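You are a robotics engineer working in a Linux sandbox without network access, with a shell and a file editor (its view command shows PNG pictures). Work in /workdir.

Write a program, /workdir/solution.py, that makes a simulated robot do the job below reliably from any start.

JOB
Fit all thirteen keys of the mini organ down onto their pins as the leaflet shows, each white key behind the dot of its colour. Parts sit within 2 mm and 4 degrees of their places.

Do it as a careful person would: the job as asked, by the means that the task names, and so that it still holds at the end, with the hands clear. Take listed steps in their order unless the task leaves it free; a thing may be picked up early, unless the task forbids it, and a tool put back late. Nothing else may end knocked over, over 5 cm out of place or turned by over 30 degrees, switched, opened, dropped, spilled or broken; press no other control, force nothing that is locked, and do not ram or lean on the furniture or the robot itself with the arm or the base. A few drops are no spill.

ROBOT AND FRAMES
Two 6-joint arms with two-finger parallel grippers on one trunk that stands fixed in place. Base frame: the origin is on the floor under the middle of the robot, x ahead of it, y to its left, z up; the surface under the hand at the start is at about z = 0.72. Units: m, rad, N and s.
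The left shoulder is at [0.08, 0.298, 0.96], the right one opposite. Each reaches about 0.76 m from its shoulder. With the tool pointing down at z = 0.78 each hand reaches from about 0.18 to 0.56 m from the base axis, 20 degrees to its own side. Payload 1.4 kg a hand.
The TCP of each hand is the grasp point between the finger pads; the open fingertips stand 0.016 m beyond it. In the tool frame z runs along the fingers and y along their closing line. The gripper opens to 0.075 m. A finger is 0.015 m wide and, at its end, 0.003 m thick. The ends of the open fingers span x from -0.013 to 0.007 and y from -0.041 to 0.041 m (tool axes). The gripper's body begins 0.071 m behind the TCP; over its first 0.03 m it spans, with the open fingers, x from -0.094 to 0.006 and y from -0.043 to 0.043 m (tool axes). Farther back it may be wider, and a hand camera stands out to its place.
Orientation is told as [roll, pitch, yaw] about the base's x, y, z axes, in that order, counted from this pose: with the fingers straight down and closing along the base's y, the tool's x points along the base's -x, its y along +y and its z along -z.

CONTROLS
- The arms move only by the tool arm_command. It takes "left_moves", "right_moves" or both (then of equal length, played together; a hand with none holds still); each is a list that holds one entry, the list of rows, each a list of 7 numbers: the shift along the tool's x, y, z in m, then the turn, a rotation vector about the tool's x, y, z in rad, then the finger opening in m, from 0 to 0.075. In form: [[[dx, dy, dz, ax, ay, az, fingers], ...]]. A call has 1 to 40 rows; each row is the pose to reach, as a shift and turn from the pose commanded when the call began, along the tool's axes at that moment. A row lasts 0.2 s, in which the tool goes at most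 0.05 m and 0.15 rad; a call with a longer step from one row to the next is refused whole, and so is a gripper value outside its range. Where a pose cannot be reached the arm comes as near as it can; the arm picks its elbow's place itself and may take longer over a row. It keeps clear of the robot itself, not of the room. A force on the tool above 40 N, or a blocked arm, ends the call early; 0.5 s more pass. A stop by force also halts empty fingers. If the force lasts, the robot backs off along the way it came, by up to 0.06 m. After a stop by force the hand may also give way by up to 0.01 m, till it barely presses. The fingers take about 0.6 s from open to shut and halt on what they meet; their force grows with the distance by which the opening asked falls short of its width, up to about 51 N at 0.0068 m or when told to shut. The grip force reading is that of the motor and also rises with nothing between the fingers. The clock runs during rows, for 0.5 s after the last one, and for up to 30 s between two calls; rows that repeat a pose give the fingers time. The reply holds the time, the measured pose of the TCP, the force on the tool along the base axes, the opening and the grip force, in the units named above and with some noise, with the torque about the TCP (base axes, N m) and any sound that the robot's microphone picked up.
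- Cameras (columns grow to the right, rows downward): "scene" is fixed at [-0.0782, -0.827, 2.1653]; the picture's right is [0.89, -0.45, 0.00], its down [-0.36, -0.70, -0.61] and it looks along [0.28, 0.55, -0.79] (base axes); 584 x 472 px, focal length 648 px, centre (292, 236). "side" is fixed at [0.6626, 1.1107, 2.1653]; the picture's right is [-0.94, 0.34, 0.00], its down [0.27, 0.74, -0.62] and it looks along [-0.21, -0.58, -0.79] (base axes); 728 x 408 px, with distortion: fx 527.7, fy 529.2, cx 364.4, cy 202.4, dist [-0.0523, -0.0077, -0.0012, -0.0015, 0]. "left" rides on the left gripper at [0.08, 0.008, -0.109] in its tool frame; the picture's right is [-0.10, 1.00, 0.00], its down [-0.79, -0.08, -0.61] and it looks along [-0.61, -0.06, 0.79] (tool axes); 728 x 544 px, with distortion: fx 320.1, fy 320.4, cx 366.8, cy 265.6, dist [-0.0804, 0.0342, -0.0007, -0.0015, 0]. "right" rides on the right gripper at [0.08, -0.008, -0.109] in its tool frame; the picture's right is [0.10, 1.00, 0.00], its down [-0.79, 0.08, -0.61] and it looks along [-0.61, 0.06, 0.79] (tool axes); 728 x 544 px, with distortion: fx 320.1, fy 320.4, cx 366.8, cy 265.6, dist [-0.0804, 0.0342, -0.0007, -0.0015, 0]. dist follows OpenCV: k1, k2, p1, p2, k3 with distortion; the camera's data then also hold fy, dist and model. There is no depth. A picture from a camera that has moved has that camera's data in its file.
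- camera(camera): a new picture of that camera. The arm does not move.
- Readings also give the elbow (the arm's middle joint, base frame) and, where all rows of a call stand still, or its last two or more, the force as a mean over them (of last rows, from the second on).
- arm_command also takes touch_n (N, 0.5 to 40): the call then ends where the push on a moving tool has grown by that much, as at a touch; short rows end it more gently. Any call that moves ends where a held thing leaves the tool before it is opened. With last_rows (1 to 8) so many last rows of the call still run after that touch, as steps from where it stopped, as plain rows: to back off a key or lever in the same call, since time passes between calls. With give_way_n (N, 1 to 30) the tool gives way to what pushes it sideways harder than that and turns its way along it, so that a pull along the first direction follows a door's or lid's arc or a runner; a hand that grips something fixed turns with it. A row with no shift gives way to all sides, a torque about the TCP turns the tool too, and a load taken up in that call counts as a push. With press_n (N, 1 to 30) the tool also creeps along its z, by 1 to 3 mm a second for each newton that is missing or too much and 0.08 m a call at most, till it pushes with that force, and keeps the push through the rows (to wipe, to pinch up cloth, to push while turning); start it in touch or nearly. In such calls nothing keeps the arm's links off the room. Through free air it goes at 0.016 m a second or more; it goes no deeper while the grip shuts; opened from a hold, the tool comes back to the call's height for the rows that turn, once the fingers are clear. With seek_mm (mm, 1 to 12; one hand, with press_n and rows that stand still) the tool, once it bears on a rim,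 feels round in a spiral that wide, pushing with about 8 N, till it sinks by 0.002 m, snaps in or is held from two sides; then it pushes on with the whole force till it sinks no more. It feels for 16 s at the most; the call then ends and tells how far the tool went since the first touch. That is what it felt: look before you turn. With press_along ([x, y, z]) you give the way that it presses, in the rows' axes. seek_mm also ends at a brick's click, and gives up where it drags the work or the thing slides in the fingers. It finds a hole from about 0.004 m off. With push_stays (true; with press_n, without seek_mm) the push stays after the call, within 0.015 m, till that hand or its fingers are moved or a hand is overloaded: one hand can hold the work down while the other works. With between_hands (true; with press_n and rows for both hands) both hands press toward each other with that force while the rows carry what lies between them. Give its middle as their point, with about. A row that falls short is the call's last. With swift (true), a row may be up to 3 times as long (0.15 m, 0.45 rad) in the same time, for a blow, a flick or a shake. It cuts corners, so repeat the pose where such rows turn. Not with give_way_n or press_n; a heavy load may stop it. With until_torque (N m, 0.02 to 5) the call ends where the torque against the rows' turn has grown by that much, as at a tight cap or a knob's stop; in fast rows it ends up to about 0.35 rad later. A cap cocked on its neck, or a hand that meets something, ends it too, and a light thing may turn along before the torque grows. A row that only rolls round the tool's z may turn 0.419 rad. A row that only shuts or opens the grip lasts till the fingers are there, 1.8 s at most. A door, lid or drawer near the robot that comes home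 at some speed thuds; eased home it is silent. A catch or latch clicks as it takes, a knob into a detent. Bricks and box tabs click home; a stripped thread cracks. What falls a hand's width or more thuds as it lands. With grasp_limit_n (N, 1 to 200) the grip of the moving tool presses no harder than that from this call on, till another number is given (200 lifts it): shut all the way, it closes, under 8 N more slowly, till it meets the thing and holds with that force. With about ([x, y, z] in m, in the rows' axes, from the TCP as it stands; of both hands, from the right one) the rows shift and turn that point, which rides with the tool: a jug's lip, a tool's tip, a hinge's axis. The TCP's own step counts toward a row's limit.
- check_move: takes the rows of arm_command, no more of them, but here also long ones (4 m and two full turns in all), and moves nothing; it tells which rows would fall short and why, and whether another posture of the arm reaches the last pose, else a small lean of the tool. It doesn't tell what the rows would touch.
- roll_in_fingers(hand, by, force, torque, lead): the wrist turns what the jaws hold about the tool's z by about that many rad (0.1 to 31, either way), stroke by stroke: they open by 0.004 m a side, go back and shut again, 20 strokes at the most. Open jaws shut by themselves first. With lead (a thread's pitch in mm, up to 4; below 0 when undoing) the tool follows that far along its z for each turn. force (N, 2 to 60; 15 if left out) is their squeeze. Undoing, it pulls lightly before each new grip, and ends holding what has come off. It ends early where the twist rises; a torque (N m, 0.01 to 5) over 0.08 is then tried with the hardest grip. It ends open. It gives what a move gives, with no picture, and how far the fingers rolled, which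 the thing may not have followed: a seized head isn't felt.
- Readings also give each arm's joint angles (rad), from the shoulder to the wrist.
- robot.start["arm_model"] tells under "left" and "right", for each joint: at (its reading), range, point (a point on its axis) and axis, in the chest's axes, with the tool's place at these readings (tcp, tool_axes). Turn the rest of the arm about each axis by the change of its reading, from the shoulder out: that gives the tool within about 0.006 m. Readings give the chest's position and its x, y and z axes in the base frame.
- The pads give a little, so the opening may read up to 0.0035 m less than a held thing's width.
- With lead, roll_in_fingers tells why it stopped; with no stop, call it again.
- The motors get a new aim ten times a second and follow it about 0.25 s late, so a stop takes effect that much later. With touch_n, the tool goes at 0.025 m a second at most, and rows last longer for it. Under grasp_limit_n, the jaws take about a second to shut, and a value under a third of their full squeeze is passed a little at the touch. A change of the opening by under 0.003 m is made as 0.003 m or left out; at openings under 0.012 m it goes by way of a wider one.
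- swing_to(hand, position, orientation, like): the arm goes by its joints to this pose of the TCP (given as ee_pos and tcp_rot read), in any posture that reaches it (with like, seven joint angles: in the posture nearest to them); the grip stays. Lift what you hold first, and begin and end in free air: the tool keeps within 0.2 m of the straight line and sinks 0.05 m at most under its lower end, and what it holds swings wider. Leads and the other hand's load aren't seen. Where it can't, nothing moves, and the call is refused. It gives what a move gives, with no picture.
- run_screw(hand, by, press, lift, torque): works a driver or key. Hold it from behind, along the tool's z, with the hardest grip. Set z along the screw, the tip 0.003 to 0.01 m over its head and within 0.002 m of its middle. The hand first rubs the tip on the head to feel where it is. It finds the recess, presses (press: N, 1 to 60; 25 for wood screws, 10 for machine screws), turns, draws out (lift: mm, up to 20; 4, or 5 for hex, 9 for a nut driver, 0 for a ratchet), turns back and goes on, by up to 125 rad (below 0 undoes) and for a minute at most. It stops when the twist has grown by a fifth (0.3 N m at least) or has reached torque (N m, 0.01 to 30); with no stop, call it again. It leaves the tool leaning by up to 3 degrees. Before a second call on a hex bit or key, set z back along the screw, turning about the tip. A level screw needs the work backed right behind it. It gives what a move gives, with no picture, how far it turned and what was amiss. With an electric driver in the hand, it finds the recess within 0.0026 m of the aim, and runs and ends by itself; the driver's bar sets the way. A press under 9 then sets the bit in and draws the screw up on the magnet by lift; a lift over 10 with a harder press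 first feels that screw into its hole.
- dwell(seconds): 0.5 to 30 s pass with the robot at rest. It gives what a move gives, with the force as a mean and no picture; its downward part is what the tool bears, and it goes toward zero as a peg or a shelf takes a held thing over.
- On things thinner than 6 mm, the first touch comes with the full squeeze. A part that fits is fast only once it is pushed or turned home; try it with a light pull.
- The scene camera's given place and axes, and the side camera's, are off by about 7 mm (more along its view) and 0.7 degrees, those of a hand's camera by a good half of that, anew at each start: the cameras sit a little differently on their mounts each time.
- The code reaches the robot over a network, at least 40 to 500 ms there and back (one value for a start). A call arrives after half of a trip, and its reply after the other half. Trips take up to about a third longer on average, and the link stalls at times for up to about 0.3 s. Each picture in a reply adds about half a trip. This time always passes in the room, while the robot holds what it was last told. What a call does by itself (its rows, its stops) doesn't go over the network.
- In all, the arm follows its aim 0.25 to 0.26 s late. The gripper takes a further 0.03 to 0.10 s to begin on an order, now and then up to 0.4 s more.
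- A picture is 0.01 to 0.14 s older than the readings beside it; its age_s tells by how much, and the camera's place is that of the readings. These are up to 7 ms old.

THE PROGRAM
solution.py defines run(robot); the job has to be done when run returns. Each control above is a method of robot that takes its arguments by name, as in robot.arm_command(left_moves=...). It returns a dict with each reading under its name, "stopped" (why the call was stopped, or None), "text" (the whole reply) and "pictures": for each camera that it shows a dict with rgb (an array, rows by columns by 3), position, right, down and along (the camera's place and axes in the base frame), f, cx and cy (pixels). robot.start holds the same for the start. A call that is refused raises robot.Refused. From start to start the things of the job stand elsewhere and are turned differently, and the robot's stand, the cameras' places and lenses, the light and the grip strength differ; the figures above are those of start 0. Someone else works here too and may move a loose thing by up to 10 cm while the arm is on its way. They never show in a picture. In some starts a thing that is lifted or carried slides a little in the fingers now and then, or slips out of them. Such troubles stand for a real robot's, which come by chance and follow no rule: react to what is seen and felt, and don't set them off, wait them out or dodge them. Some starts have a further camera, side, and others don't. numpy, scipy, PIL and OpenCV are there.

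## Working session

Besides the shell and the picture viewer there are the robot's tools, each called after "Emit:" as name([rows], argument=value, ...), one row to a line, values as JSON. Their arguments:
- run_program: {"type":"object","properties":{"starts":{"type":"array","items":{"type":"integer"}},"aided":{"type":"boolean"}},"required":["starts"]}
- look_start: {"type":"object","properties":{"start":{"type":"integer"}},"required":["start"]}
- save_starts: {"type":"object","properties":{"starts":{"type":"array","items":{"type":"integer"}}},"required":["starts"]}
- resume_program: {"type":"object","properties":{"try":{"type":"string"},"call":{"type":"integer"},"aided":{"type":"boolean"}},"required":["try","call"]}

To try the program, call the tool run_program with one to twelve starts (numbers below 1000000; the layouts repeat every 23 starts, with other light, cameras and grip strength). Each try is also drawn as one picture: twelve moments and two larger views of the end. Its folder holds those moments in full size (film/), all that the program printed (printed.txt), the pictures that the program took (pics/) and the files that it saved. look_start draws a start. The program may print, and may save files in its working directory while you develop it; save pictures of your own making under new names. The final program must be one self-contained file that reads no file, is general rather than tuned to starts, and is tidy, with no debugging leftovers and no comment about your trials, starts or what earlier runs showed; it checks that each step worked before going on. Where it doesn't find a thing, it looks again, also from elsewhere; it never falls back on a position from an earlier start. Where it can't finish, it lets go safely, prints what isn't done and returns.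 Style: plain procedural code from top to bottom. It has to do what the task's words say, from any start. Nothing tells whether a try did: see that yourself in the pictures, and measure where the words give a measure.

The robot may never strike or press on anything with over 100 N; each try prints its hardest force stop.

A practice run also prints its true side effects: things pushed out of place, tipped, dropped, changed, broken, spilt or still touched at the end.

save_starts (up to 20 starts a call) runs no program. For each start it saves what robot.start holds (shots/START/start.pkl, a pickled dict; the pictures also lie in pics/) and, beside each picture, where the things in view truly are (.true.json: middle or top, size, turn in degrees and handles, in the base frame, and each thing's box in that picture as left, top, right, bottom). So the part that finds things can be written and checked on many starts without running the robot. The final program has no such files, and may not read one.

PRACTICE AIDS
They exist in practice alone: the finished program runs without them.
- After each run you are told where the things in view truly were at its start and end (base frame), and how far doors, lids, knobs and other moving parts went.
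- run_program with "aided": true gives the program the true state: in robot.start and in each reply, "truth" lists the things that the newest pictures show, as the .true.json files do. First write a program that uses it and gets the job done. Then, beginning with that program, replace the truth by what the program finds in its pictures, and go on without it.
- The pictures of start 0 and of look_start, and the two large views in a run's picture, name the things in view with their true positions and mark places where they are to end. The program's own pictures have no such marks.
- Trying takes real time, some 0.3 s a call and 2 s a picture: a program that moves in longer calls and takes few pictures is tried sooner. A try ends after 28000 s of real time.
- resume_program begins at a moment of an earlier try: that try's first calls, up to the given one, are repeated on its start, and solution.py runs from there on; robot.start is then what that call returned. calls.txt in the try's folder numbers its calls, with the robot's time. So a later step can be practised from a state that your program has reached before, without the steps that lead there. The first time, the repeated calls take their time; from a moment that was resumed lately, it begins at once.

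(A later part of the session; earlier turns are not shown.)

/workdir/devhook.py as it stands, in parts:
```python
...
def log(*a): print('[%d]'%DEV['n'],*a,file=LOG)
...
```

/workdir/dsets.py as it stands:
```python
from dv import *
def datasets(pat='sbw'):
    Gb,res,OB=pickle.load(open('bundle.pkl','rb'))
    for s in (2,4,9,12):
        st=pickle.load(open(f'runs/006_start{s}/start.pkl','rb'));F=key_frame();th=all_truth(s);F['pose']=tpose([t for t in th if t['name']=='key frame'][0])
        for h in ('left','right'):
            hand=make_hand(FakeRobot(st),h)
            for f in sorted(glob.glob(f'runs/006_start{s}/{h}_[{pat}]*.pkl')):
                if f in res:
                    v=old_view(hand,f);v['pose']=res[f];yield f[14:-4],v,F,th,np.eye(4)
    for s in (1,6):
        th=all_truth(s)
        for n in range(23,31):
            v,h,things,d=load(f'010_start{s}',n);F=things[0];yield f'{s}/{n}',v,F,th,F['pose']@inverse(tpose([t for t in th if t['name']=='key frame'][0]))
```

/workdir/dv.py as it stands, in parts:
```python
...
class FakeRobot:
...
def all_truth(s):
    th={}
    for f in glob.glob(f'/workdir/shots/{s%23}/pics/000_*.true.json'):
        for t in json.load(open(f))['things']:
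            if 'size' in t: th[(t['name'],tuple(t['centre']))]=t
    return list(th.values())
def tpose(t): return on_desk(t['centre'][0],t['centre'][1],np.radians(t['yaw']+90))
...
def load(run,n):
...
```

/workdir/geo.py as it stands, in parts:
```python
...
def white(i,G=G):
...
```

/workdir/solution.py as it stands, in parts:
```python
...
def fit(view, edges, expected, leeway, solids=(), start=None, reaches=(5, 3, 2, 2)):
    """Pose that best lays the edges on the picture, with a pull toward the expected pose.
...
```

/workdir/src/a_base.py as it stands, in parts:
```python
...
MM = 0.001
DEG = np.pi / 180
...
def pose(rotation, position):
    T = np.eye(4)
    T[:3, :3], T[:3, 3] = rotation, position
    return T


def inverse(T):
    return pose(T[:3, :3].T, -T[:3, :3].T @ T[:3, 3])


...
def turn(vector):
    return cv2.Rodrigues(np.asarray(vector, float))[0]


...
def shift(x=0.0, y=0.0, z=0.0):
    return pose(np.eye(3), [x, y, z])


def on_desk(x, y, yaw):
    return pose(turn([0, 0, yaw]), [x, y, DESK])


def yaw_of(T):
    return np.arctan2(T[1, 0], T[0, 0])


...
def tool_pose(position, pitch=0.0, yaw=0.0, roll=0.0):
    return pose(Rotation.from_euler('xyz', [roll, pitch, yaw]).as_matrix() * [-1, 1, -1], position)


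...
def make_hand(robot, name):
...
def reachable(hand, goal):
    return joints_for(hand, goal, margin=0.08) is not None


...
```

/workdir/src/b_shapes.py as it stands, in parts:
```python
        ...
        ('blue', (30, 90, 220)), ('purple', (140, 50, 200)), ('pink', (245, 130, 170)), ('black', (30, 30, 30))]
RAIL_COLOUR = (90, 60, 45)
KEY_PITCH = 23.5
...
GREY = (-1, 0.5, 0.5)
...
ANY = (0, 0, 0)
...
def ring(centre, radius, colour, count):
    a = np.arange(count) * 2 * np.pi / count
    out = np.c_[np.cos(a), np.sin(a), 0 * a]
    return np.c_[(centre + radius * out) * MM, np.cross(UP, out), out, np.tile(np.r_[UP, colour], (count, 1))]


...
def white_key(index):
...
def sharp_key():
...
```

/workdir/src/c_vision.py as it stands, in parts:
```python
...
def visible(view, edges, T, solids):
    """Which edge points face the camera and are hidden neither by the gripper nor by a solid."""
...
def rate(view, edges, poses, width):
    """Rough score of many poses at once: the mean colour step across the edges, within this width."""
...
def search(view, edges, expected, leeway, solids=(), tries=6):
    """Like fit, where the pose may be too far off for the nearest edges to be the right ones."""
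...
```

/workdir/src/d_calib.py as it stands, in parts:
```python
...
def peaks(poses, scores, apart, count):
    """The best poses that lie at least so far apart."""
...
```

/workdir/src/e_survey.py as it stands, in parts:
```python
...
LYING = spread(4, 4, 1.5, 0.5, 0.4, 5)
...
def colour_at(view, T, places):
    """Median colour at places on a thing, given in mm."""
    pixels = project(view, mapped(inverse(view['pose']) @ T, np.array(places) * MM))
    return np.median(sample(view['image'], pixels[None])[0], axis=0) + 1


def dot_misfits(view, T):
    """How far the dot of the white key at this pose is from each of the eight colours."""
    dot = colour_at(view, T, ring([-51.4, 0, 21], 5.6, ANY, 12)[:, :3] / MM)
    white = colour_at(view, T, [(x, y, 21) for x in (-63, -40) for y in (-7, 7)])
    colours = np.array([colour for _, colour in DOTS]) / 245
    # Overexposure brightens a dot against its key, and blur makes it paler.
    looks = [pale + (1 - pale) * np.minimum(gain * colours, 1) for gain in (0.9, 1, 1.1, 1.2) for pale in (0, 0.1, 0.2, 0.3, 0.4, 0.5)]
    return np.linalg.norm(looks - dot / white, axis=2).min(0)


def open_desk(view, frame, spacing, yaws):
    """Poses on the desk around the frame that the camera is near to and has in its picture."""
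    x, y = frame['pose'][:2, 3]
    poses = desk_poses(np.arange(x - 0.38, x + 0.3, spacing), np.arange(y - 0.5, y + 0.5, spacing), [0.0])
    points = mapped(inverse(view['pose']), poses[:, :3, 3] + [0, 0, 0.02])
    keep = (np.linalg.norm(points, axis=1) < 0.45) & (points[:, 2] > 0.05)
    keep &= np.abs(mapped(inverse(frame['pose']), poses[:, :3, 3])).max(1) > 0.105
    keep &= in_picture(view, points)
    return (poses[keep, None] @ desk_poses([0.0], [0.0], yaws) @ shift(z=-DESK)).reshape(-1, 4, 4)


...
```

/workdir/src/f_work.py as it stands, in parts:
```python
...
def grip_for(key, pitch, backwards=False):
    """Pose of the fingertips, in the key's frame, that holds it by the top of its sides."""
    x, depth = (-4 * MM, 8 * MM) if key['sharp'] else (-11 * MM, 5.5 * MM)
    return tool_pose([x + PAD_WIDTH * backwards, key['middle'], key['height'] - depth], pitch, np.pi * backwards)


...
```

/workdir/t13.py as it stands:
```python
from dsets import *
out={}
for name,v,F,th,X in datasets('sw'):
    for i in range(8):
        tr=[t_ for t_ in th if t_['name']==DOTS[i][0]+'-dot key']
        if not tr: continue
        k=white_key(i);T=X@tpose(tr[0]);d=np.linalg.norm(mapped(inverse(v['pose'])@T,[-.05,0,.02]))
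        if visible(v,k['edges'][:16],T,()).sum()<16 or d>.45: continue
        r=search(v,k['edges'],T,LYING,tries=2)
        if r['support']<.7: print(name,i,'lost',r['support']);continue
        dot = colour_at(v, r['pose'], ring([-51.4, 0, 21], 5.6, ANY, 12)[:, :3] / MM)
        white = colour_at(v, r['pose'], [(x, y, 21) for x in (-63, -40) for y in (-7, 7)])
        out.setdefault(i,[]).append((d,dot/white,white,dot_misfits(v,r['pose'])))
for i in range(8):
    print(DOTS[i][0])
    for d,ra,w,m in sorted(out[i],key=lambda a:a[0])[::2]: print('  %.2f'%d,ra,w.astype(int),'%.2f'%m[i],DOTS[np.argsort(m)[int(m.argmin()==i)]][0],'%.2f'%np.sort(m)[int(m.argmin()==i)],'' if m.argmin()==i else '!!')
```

```bash
cd /workdir && python3 - <<'E'
s=open('src/b_shapes.py').read()
a=s.index('DOTS = ');b=s.index('RAIL_COLOUR =')
s=s[:a]+'''DOTS = [('red', (220, 55, 45)), ('orange', (255, 120, 40)), ('yellow', (250, 215, 45)), ('green', (65, 190, 55)),
        ('blue', (50, 90, 235)), ('purple', (145, 60, 200)), ('pink', (250, 120, 175)), ('black', (45, 45, 42))]
'''+s[b:]
open('src/b_shapes.py','w').write(s)
s=open('src/e_survey.py').read()
a=s.index("    # Overexposure brightens");b=s.index('def open_desk')
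s=s[:a]+'''    # Overexposure brightens a dot against its key, and blur makes it paler.
    looks = [pale + (1 - pale) * np.minimum(gain * colours, 256 / white)
             for gain in (1, 1.15, 1.3, 1.5)[:4 if white.max() > 230 else 2] for pale in (0, 0.1, 0.2, 0.3)]
    return np.linalg.norm(looks - dot / white, axis=2).min(0)


'''+s[b:]
open('src/e_survey.py','w').write(s)
E
sed -i 's/\[::2\]: print/:\n        if m.argmin()!=i or m[i]>.15 or np.sort(m)[1]-m[i]<.08: print/' t13.py; python3 t13.py
```

```text
red
orange
  0.18 [1.08 0.47 0.25] [228 191 115] 0.08 red 0.14 
  0.19 [1.05 0.45 0.24] [214 179  95] 0.09 red 0.13 
  0.21 [1.04 0.45 0.23] [223 174  87] 0.08 red 0.13 
  0.29 [1.01 0.5  0.33] [233 198 121] 0.10 red 0.10 !!
  0.45 [0.96 0.63 0.45] [255 225 142] 0.05 red 0.11 
yellow
green
blue
  0.17 [0.41 0.74 1.51] [241 212 168] 0.19 purple 0.64 
  0.40 [0.32 0.53 1.33] [209 182 143] 0.25 purple 0.58 
  0.42 [0.31 0.38 0.72] [239 205 118] 0.25 purple 0.32 
  0.44 [0.29 0.36 0.81] [219 187 105] 0.17 purple 0.32 
purple
  0.41 [0.87 0.49 0.89] [255 255 254] 0.11 pink 0.17 
pink
  0.23 [1.04 0.45 0.54] [242 223 183] 0.18 red 0.09 !!
black
  0.16 [0.38 0.39 0.6 ] [85 62 33] 0.19 purple 0.34 
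```

```bash
cd /workdir && cat >> src/e_survey.py <<'E'


def is_black(view, T):
    """Whether the top of a sharp at this pose would be dark, and greyer than the desk around it."""
    top = np.log([colour_at(view, T, [(x + d, 0, 32.2) for d in (-4, 0, 4)]) for x in (-28, -12, 4, 20, 35)])
    desk = np.log(colour_at(view, T, ring([0, 0, 0], 62, ANY, 40)[:, :3] / MM))
    return np.sort((top - desk) @ GREY)[1], (top - desk).mean(1).max()


def turned_round(T):
    return T @ pose(turn([0, 0, np.pi]), [0, 0, 0])


def spot_sharps(view, frame):
    """Sightings of sharps: score and pose."""
    edges = sharp_key()['edges']
    poses = open_desk(view, frame, 4 * MM, np.arange(0, 180, 8) * DEG)
    scores = rate(view, edges[::3], poses, 3 * MM)
    sightings = []
    for T in peaks(poses, scores, 0.012, 24):
        result = search(view, edges, T, LYING * [2, 1, 1, 1, 1, 1], tries=1)
        other = fit(view, edges, turned_round(result['pose']), LYING)
        sightings.append((result, other, is_black(view, result['pose'])))
    return sightings
E
cat > t14.py <<'E'
from dsets import *
import time
for name,v,F,th,X in datasets('sw'):
    t=time.time();S=spot_sharps(v,F);o=[];TS=[X@tpose(t_) for t_ in th if t_['name']=='sharp key'];e=sharp_key()['edges']
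    vis=[T for T in TS if visible(v,e[10:32+5],T,()).mean()>.7 and np.linalg.norm(T[:3,3]-v['pose'][:3,3])<.36]
    print(name,'%.1fs'%(time.time()-t),len(vis))
    for T in vis:
        c=[(r,o,b) for r,o,b in S if np.abs((inverse(T)@r['pose'])[:2,3]/[2,1]).max()<.006 and abs((inverse(T)@r['pose'])[1,0])<.07]
        if not c: print('    MISSED %.2f'%np.linalg.norm(T[:3,3]-v['pose'][:3,3]));continue
        r,o,b=max(c,key=lambda a:max(a[0]['support'],a[1]['support']))
        if (inverse(T)@r['pose'])[0,0]<0: r,o=o,r
        print('    ok %.2f  sup %.2f/%.2f n %d/%d grey %.2f dark %.2f'%(np.linalg.norm(T[:3,3]-v['pose'][:3,3]),r['support'],o['support'],r['count'],o['count'],*b))
    for r,o,b in S:
        if not any(np.abs((inverse(T)@r['pose'])[:2,3]/[2,1]).max()<.006 and abs((inverse(T)@r['pose'])[1,0])<.07 for T in TS) and max(r['support'],o['support'])>.45 and b[0]>.05 and b[1]<.5:
            print('    FALSE sup %.2f/%.2f n %d grey %.2f dark %.2f'%(r['support'],o['support'],r['count'],*b),'near %.0f'%(1e3*min(np.linalg.norm((inverse(T)@r['pose'])[:2,3]) for T in TS)))
E
python3 t14.py > t14.out; grep -c ok t14.out; grep -c MISSED t14.out; grep -c FALSE t14.out; awk '/^1\/25/,0' t14.out
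```

```text
49
6
34
1/25 1.6s 5
    ok 0.28  sup 0.59/0.43 n 41/30 grey 0.26 dark -0.09
    MISSED 0.29
    ok 0.29  sup 0.67/0.51 n 66/50 grey 0.40 dark 0.35
    ok 0.31  sup 0.80/0.63 n 78/62 grey 0.18 dark 0.01
    ok 0.35  sup 0.43/0.34 n 38/35 grey 0.29 dark -0.29
1/26 1.5s 4
    ok 0.30  sup 0.51/0.49 n 50/48 grey 0.23 dark -0.07
    MISSED 0.31
    ok 0.32  sup 0.59/0.38 n 58/37 grey 0.45 dark 0.37
    ok 0.35  sup 0.73/0.56 n 72/55 grey 0.31 dark 0.05
1/27 1.4s 1
    ok 0.36  sup 0.89/0.74 n 91/75 grey 0.29 dark -0.27
1/28 1.3s 0
1/29 1.7s 5
    ok 0.32  sup 0.44/0.31 n 43/30 grey 0.28 dark 0.06
    ok 0.31  sup 0.73/0.62 n 72/61 grey 0.39 dark 0.48
    ok 0.29  sup 0.72/0.58 n 71/57 grey 0.47 dark 0.65
    ok 0.29  sup 0.62/0.52 n 61/51 grey 0.39 dark 0.28
    MISSED 0.30
1/30 1.6s 4
    ok 0.34  sup 0.84/0.67 n 82/66 grey 0.28 dark 0.51
    ok 0.32  sup 0.83/0.64 n 81/63 grey 0.52 dark 0.72
    ok 0.30  sup 0.86/0.81 n 84/79 grey 0.42 dark 0.45
    ok 0.29  sup 0.92/0.72 n 90/71 grey 0.22 dark -0.29
6/23 1.4s 0
    FALSE sup 0.56/0.60 n 44 grey 1.55 dark 0.45 near 339
    FALSE sup 0.56/0.60 n 44 grey 1.54 dark 0.46 near 339
    FALSE sup 0.64/0.51 n 53 grey 1.66 dark 0.39 near 339
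    FALSE sup 0.66/0.51 n 55 grey 1.66 dark 0.39 near 339
6/24 1.2s 0
6/25 1.5s 5
    MISSED 0.27
    ok 0.28  sup 0.66/0.55 n 67/56 grey 0.17 dark -0.07
    ok 0.29  sup 0.83/0.73 n 85/65 grey 0.24 dark 0.22
    MISSED 0.31
    ok 0.32  sup 0.69/0.54 n 70/55 grey 0.36 dark -0.39
6/26 1.5s 4
    ok 0.28  sup 0.60/0.52 n 59/51 grey 0.09 dark -0.20
    ok 0.29  sup 0.66/0.56 n 65/55 grey 0.36 dark 0.11
    ok 0.32  sup 0.65/0.53 n 64/52 grey 0.16 dark 0.14
    ok 0.35  sup 0.54/0.49 n 55/44 grey 0.25 dark -0.04
6/27 1.5s 1
    ok 0.36  sup 0.95/0.77 n 93/75 grey 0.12 dark 0.11
6/28 1.3s 0
6/29 1.6s 5
    ok 0.31  sup 0.93/0.77 n 95/79 grey 0.37 dark 0.22
    ok 0.30  sup 0.91/0.74 n 89/73 grey 0.26 dark 0.19
    ok 0.29  sup 0.76/0.60 n 78/58 grey 0.18 dark 0.18
    ok 0.29  sup 0.53/0.42 n 39/31 grey 0.17 dark 0.04
    ok 0.28  sup 0.91/0.84 n 89/82 grey 0.38 dark -0.47
6/30 1.6s 4
    ok 0.34  sup 0.96/0.72 n 94/71 grey 0.48 dark 0.26
    ok 0.32  sup 0.91/0.70 n 93/71 grey 0.41 dark 0.44
    ok 0.30  sup 0.79/0.65 n 77/64 grey 0.06 dark 0.02
    ok 0.29  sup 0.65/0.46 n 64/45 grey 0.40 dark -0.38
```

```bash
cd /workdir && grep FALSE t14.out | awk '{print $3,$5,$7,$9,$11}' | column -c 200; python3 - <<'E'
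from dv import *
np.set_printoptions(precision=4)
for s in (0,6):
  st=pickle.load(open(f'shots/{s}/start.pkl','rb'))
  for n in ('left','right'):
    h=make_hand(FakeRobot(st),n)
    print(h['zero']);print(np.c_[h['pivots'],h['axes'],h['limits']]);print(h['home'][:3])
import time
t=time.time()
for i in range(20): reachable(h,tool_pose([.4,-.1,.76]))
print((time.time()-t)/20);t=time.time()
for i in range(20): reachable(h,tool_pose([.7,-.1,.76]))
print((time.time()-t)/20)
E
```

```text
[0.0766 0.1991 1.7504 1.1952 1.5746 0.0773]
[[ 0.0601  0.3     0.9192  0.      0.     -1.     -2.5831  3.0194]
 [ 0.08    0.2984  0.9601  0.0766  0.9971  0.     -1.5359  2.0595]
 [ 0.1321  0.2944  1.2189  0.0766  0.9971  0.      0.0349  3.0543]
 [ 0.3812  0.2753  1.184   0.0766  0.9971  0.     -1.5359  1.5359]
 [ 0.4204  0.2723  1.1099  0.9971 -0.0766 -0.0031  0.0349  3.1067]
 [ 0.3809  0.2755  1.0747  0.0028 -0.0041  1.     -2.0595  2.0595]]
[[-1.     -0.0007 -0.0028  0.3365]
 [-0.0007  1.      0.0041  0.276 ]
 [ 0.0028  0.0041 -1.      0.9439]]
[0.6341 0.4419 1.4296 1.2697 1.5755 0.6309]
[[ 0.0601 -0.3     0.9192  0.      0.      1.     -2.5831  3.0194]
 [ 0.0762 -0.2881  0.9601 -0.5924  0.8057  0.     -1.5359  2.0595]
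 [ 0.1672 -0.2212  1.1987 -0.5924  0.8057  0.      0.0349  3.0543]
 [ 0.37   -0.0721  1.1835 -0.5924  0.8057  0.     -1.5359  1.5359]
 [ 0.4019 -0.0487  1.1095 -0.8057 -0.5924 -0.0003  0.0349  3.1067]
 [ 0.3701 -0.0722  1.0742  0.003  -0.0037 -1.     -2.0595  2.0595]]
[[-1.     -0.0031  0.003   0.3265]
 [-0.0031  1.     -0.0037 -0.0729]
 [-0.003  -0.0037 -1.      0.943 ]]
[0.6121 0.4077 1.4764 1.2561 1.5745 0.6126]
[[ 0.06    0.3     0.9191  0.      0.     -1.     -2.5831  3.0194]
 [ 0.0764  0.2885  0.96    0.5746  0.8184  0.     -1.5359  2.0595]
 [ 0.162   0.2283  1.2024  0.5746  0.8184  0.      0.0349  3.0543]
 [ 0.3679  0.0838  1.1839  0.5746  0.8184  0.     -1.5359  1.5359]
 [ 0.4003  0.061   1.11    0.8184 -0.5746  0.0015  0.0349  3.1067]
 [ 0.3681  0.0838  1.0747 -0.0033 -0.0021  1.     -2.0595  2.0595]]
[[-1.     -0.0005  0.0033  0.3246]
 [-0.0005  1.      0.0021  0.0841]
 [-0.0033  0.0021 -1.      0.9435]]
[0.2094 0.1442 1.5315 1.4661 1.5656 0.2103]
[[ 0.06   -0.3     0.9191  0.      0.      1.     -2.5831  3.0194]
 [ 0.0796 -0.2958  0.96   -0.2079  0.9781  0.     -1.5359  2.0595]
 [ 0.1166 -0.2879  1.2213 -0.2079  0.9781  0.      0.0349  3.0543]
 [ 0.3611 -0.236   1.2553 -0.2079  0.9781  0.     -1.5359  1.5359]
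 [ 0.3997 -0.2278  1.1813 -0.9781 -0.2079  0.0002  0.0349  3.1067]
 [ 0.3611 -0.2358  1.146  -0.0013  0.0051 -1.     -2.0595  2.0595]]
[[-1.      0.0008 -0.0013  0.3169]
 [ 0.0008  1.      0.0051 -0.2351]
 [ 0.0013  0.0051 -1.      1.015 ]]
0.0011977672576904297
0.0056568503379821776bash: column: command not found
```

```bash
cd /workdir && grep FALSE t14.out | awk '{printf "%s n%s g%s d%s near%s | ", $3,$5,$7,$9,$11}'; echo; cat > t15.py <<'E'
from dv import *
def lean(h,key,T,back=False):
    for p in np.arange(0,.9,.05):
        g=grip_for(key,-p,back)
        if all(reachable(h,shift(z=dz)@T@g) for dz in (0,.05)): return p
    return 9
for s in range(23):
    st=pickle.load(open(f'shots/{s}/start.pkl','rb'));H=[make_hand(FakeRobot(st),n) for n in('left','right')];th=all_truth(s)
    ft=[t for t in th if t['name']=='key frame'];F=tpose(ft[0]) if ft else on_desk(.572,.05,0)
    o=''
    for i in range(8):
        k=white_key(i);t=[t for t in th if t['name']==k['name']]
        if not t: o+=' ?';continue
        T=tpose(t[0]);a=[lean(h,k,T) for h in H];b=[lean(h,k,F@k['seat']) for h in H]
        d=min(max(a[j],b[j]) for j in (0,1))
        o+=' %s:%s/%d'%('CDEFGABc'[i],'%d'%round(d*100) if d<9 else 'R%d'%(yaw_of(T)/DEG) if abs(yaw_of(T))>1.3 else 'X',round(100*min(b)))
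    print(s,F[:2,3],o,'sharps',[int(yaw_of(tpose(t))/DEG) for t in th if t['name']=='sharp key' and abs(yaw_of(tpose(t)))>1])
E
python3 t15.py
```

```text
0.54/0.61 n55 g1.30 d0.45 near324 | 0.56/0.45 n57 g1.32 d0.49 near301 | 0.59/0.53 n60 g1.39 d0.44 near325 | 0.54/0.52 n35 g1.53 d0.45 near324 | 0.54/0.52 n35 g1.52 d0.46 near324 | 0.55/0.52 n36 g1.52 d0.44 near324 | 0.63/0.50 n56 g1.36 d0.50 near299 | 0.62/0.50 n55 g1.36 d0.50 near299 | 0.63/0.49 n56 g1.36 d0.49 near299 | 0.61/0.49 n54 g1.36 d0.50 near299 | 0.45/0.32 n35 g0.44 d0.27 near149 | 0.53/0.51 n33 g0.75 d0.45 near299 | 0.63/0.58 n32 g0.77 d0.46 near299 | 0.49/0.51 n29 g0.81 d0.44 near298 | 0.55/0.49 n34 g0.75 d0.45 near299 | 0.38/0.45 n28 g0.46 d-0.33 near133 | 0.68/0.57 n67 g1.68 d0.36 near307 | 0.67/0.56 n66 g1.68 d0.36 near307 | 0.68/0.57 n67 g1.68 d0.36 near307 | 0.68/0.56 n67 g1.68 d0.36 near307 | 0.57/0.56 n41 g0.42 d0.36 near19 | 0.66/0.51 n67 g0.30 d0.33 near23 | 0.53/0.56 n54 g1.68 d0.24 near276 | 0.57/0.48 n58 g1.67 d0.26 near276 | 0.53/0.52 n54 g1.68 d0.23 near276 | 0.59/0.51 n60 g1.67 d0.25 near276 | 0.51/0.53 n52 g1.69 d0.25 near276 | 0.55/0.59 n41 g1.41 d0.28 near336 | 0.56/0.58 n55 g1.51 d0.26 near335 | 0.48/0.50 n47 g1.49 d0.30 near335 | 0.56/0.60 n44 g1.55 d0.45 near339 | 0.56/0.60 n44 g1.54 d0.46 near339 | 0.64/0.51 n53 g1.66 d0.39 near339 | 0.66/0.51 n55 g1.66 d0.39 near339 | 
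0 [0.42 0.15]  C:0/0 D:25/0 E:0/0 F:R167/0 G:0/0 A:5/0 B:15/0 c:0/0 sharps []
1 [0.47 0.05]  C:0/0 D:45/0 E:0/0 F:30/0 G:15/0 A:5/5 B:5/5 c:15/0 sharps [126]
2 [0.52 0.1 ]  C:0/0 D:70/0 E:0/0 F:35/0 G:5/5 A:10/10 B:40/15 c:20/20 sharps []
3 [0.52 0.  ]  C:R177/5 D:45/10 E:20/20 F:30/20 G:25/25 A:35/15 B:10/10 c:25/5 sharps []
4 [0.52 0.1 ]  C:0/0 D:50/0 E:10/0 F:35/0 G:R171/5 A:10/10 B:35/15 c:20/20 sharps [-161]
5 [ 0.52 -0.05]  C:15/15 D:30/25 E:30/20 F:15/15 G:10/10 A:55/5 B:10/0 c:30/0 sharps [139]
6 [ 0.62 -0.05]  C:55/55 D:65/60 E:70/60 F:55/55 G:50/50 A:X/45 B:45/40 c:50/40 sharps []
7 [0.52 0.1 ]  C:0/0 D:65/0 E:0/0 F:25/0 G:5/5 A:10/10 B:35/15 c:20/20 sharps []
8 [0.42 0.05]  C:0/0 D:25/0 E:0/0 F:10/0 G:0/0 A:0/0 B:0/0 c:0/0 sharps []
9 [0.42 0.  ]  C:0/0 D:5/0 E:0/0 F:R-165/0 G:0/0 A:0/0 B:0/0 c:15/0 sharps [159]
10 [0.57 0.05]  C:20/20 D:80/20 E:35/25 F:65/30 G:45/35 A:40/40 B:R164/40 c:55/35 sharps []
11 [0.52 0.05]  C:0/0 D:65/5 E:15/10 F:45/10 G:15/15 A:20/20 B:20/20 c:R177/20 sharps [171]
12 [0.47 0.1 ]  C:R-176/0 D:70/0 E:0/0 F:0/0 G:0/0 A:0/0 B:20/0 c:0/0 sharps [178]
13 [ 0.52 -0.05]  C:15/15 D:30/25 E:30/20 F:15/15 G:10/10 A:55/5 B:R145/0 c:30/0 sharps [-140]
14 [0.47 0.  ]  C:0/0 D:25/0 E:0/0 F:10/0 G:5/5 A:20/0 B:35/0 c:35/0 sharps []
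15 [0.47 0.  ]  C:0/0 D:25/0 E:0/0 F:10/0 G:5/5 A:20/0 B:R-149/0 c:15/0 sharps []
16 [0.57 0.1 ]  C:15/15 D:75/15 E:20/20 F:85/20 G:35/25 A:60/30 B:55/35 c:40/40 sharps [149]
17 [0.52 0.05]  C:0/0 D:65/5 E:10/10 F:45/10 G:15/15 A:20/20 B:20/20 c:35/20 sharps [-160]
18 [0.42 0.05]  C:0/0 D:25/0 E:0/0 F:10/0 G:0/0 A:0/0 B:0/0 c:0/0 sharps [171, 178]
19 [0.52 0.1 ]  C:0/0 D:80/0 E:5/0 F:45/0 G:5/5 A:10/10 B:35/15 c:20/20 sharps [150]
20 [ 0.47 -0.05]  C:0/0 D:10/5 E:10/0 F:0/0 G:0/0 A:35/0 B:0/0 c:0/0 sharps []
21 [0.52 0.15]  C:0/0 D:35/0 E:0/0 F:0/0 G:0/0 A:10/0 B:50/5 c:R162/10 sharps []
22 [0.47 0.1 ]  C:0/0 D:40/0 E:0/0 F:20/0 G:0/0 A:0/0 B:20/0 c:0/0 sharps []
```

```bash
cd /workdir && df -h . | tail -1; du -sh runs; ls runs/013_start1 | head -20; ls runs/013_start1/pics | head; ls runs/013_start1/pics | wc -l; head -12 runs/013_start1/calls.txt; sed -n 1,60p runs/013_start1/log.txt | cut -c1-150
```

```text
/dev/vda        252G  2.1G   80G   3% /
522M	runs
calls.txt
film
film.png
log.txt
pics
printed.txt
solution.py
v001.pkl
v002.pkl
v003.pkl
v004.pkl
v005.pkl
v006.pkl
v007.pkl
v008.pkl
v009.pkl
v010.pkl
v011.pkl
v012.pkl
v013.pkl
091_left.json
091_left.png
094_left.json
094_left.png
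104_left.json
104_left.png
109_left.json
109_left.png
111_left.json
111_left.png
50
1 2.6 s arm_command
2 5.0 s arm_command
3 8.0 s arm_command
4 9.7 s arm_command
5 10.2 s camera
6 12.5 s arm_command
7 13.1 s camera
8 16.0 s arm_command
9 16.5 s camera
10 20.0 s arm_command
11 20.5 s camera
12 22.7 s arm_command
[0] ===== red-dot key
[0] left [0. 0. 0.]
[1] resight red-dot key 0.91 90 [-3.84  3.2   3.7  -0.04 -0.09 -0.09]
[2] resight red-dot key 0.92 71 [-0.89  0.43 -0.85 -0.   -0.03  0.01]
[2] at grip [-1.12  0.5  -0.18  0.05  0.46  0.14]
[2] shut F [0.2, -1.2, 0.2] gap 11.6
[3] held 0.81 48 [ 1.49  0.12  0.11 -0.07 -0.05 -0.03]
[4] held 0.81 47 [-0.2   0.2   0.47 -0.14  0.21  0.04]
[4] frame 0.74 198 [-1.49  0.57 -0.64 -0.07 -0.   -0.07]
[4]     key at [ 1.47 -3.93 40.29 -0.39 -0.36 -0.08] lean 0.0 F [-2.8, 1.9, 0.0] gap 11.6
[5] held 0.79 46 [-0.18  0.01  0.34 -0.04 -0.   -0.03]
[5] frame 0.75 193 [0.46 1.22 0.2  0.01 0.03 0.15]
[5]     key at [-1.96 -2.06 26.96 -0.07  0.12 -0.12] lean 1.9 F [0.8, 0.0, 0.5] gap 11.6
[6] held 0.79 46 [-0.03 -0.01  0.19 -0.02 -0.01 -0.02]
[6] frame 0.74 183 [ 0.72  0.83 -0.29 -0.06  0.04  0.1 ]
[6]     key at [-2.96 -0.6  25.75  0.07  0.29 -0.19] lean 1.2 F [-1.4, 0.1, 0.0] gap 11.6
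[7] held 0.83 48 [ 0.07 -0.07 -0.39  0.02  0.02 -0.  ]
[7] frame 0.72 175 [ 0.04  0.27 -0.07  0.07 -0.02  0.01]
[7]     key at [-1.12 -0.58 23.68 -0.13 -0.12 -0.1 ] lean 0.0 F [1.6, -0.6, -0.2] gap 11.6
[8] held 0.85 50 [ 0.04 -0.04 -0.23  0.01  0.02  0.02]
[8] frame 0.73 179 [-0.13 -0.22  0.11 -0.04 -0.02 -0.02]
[8]     key at [-0.03 -0.15 22.56 -0.14 -0.29 -0.05] lean 1.9 F [-0.6, 0.0, 0.6] gap 11.6
[9] held 0.93 55 [ 0.05 -0.1  -0.82  0.02  0.25 -0.  ]
[9] frame 0.73 175 [-0.54 -0.42  0.    0.08  0.02 -0.07]
[9]     key at [-0.49  1.47 16.83  0.38  0.25  0.  ] lean 0.0 F [-1.3, -0.4, 0.1] gap 11.6
[10] held 0.97 57 [ 0.03 -0.08 -0.39 -0.01  0.14 -0.02]
[10] frame 0.75 177 [ 0.08 -0.38  0.09 -0.11 -0.02  0.01]
[10]     key at [ 0.39  1.11 14.39  0.36  0.26 -0.03] lean 0.6 F [-0.4, 0.2, 0.1] gap 11.6
[11] held 0.95 56 [ 0.11 -0.07 -0.23 -0.03 -0.09  0.01]
[11] frame 0.74 174 [ 0.03 -0.14  0.2   0.01 -0.   -0.02]
[11]     key at [-1.06  0.13  8.43 -0.15  0.05  0.14] lean 0.0 F [-2.6, 0.5, 0.1] gap 11.6
[12] frame 0.73 199 [0.58 0.59 0.02 0.05 0.02 0.06]
[12] released 0.95 79 [-0.41  0.1   2.73 -0.12 -0.26  0.12] [([0.456, 0.132, 0.746], [0.736, 0.757])]
[12]    press [-0.13  4.09 23.78] F [-0.3, 0.0, 0.5] gap 0.0
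[12]    press [-0.61  4.46 21.16] F [-2.7, -0.2, 1.3] gap 0.0
[12]    press [-0.49  4.55 21.17] F [-0.3, 0.3, 4.0] gap 0.0
[12]    press [-0.56  4.34 20.98] F [-0.4, 0.3, 5.6] gap 0.0
[12]    press [-0.76  4.14 20.78] F [-1.5, 0.6, 7.7] gap 0.0
[12]    press [-0.76  4.34 20.68] F [0.6, -0.5, 9.8] gap 0.0
[12]    press [-0.55  4.62 20.59] F [-0.7, 0.0, 10.7] gap 0.0
[13] frame 0.74 225 [ 0.08  0.25 -0.02  0.07 -0.06  0.01]
[13] pressed 0.92 71 [-0.61  0.25  3.35 -0.14 -0.06  0.24] [([0.456, 0.132, 0.746], [0.736, 0.757])]
[13] ===== orange-dot key
[13] right [ 0.  -0.5  0. ]
[14] resight orange-dot key 0.99 107 [ 0.58 -0.17  0.11 -0.04 -0.21  0.49]
[15] resight orange-dot key 0.97 99 [-0.11 -0.42  0.11  0.01  0.   -0.06]
[15] at grip [ 1.27  0.36 -0.46  0.17 -0.18  0.08]
[15] shut F [-0.8, -0.1, 0.2] gap 13.0
[16] held 0.87 46 [ 0.38  0.33  1.07 -0.14  0.5  -0.4 ]
[17] held 0.68 36 [-0.75  0.11  0.98  0.14 -0.07  0.01]
[17] frame 0.85 160 [ 0.66 -3.    0.75  0.15 -0.11 -0.27]
[17]     key at [-2.31  3.87 39.11  0.02 -0.2   0.53] lean 0.0 F [-0.1, -0.8, 0.0] gap 13.0
[18] held 0.89 47 [ 0.34 -0.14 -0.82 -0.01  0.31 -0.05]
[18] frame 0.89 260 [ 0.52 -0.75 -0.11 -0.04 -0.07 -0.11]
[18]     key at [-0.81  0.15 25.66 -0.03  0.21  0.21] lean 0.6 F [0.0, 0.4, -0.4] gap 13.0
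[19] held 0.87 46 [-0.08  0.03 -0.03 -0.04  0.1   0.06]
[19] frame 0.87 268 [-0.25  0.14  0.35 -0.02 -0.02  0.  ]
[19]     key at [-1.81 -0.99 20.78 -0.11  0.45  0.08] lean 0.0 F [-0.3, 1.0, -0.1] gap 13.0
[20] held 0.87 46 [-0.02  0.02  0.01 -0.03  0.01  0.04]
[20] frame 0.86 263 [-0.31  0.46 -0.12  0.01 -0.    0.03]
```

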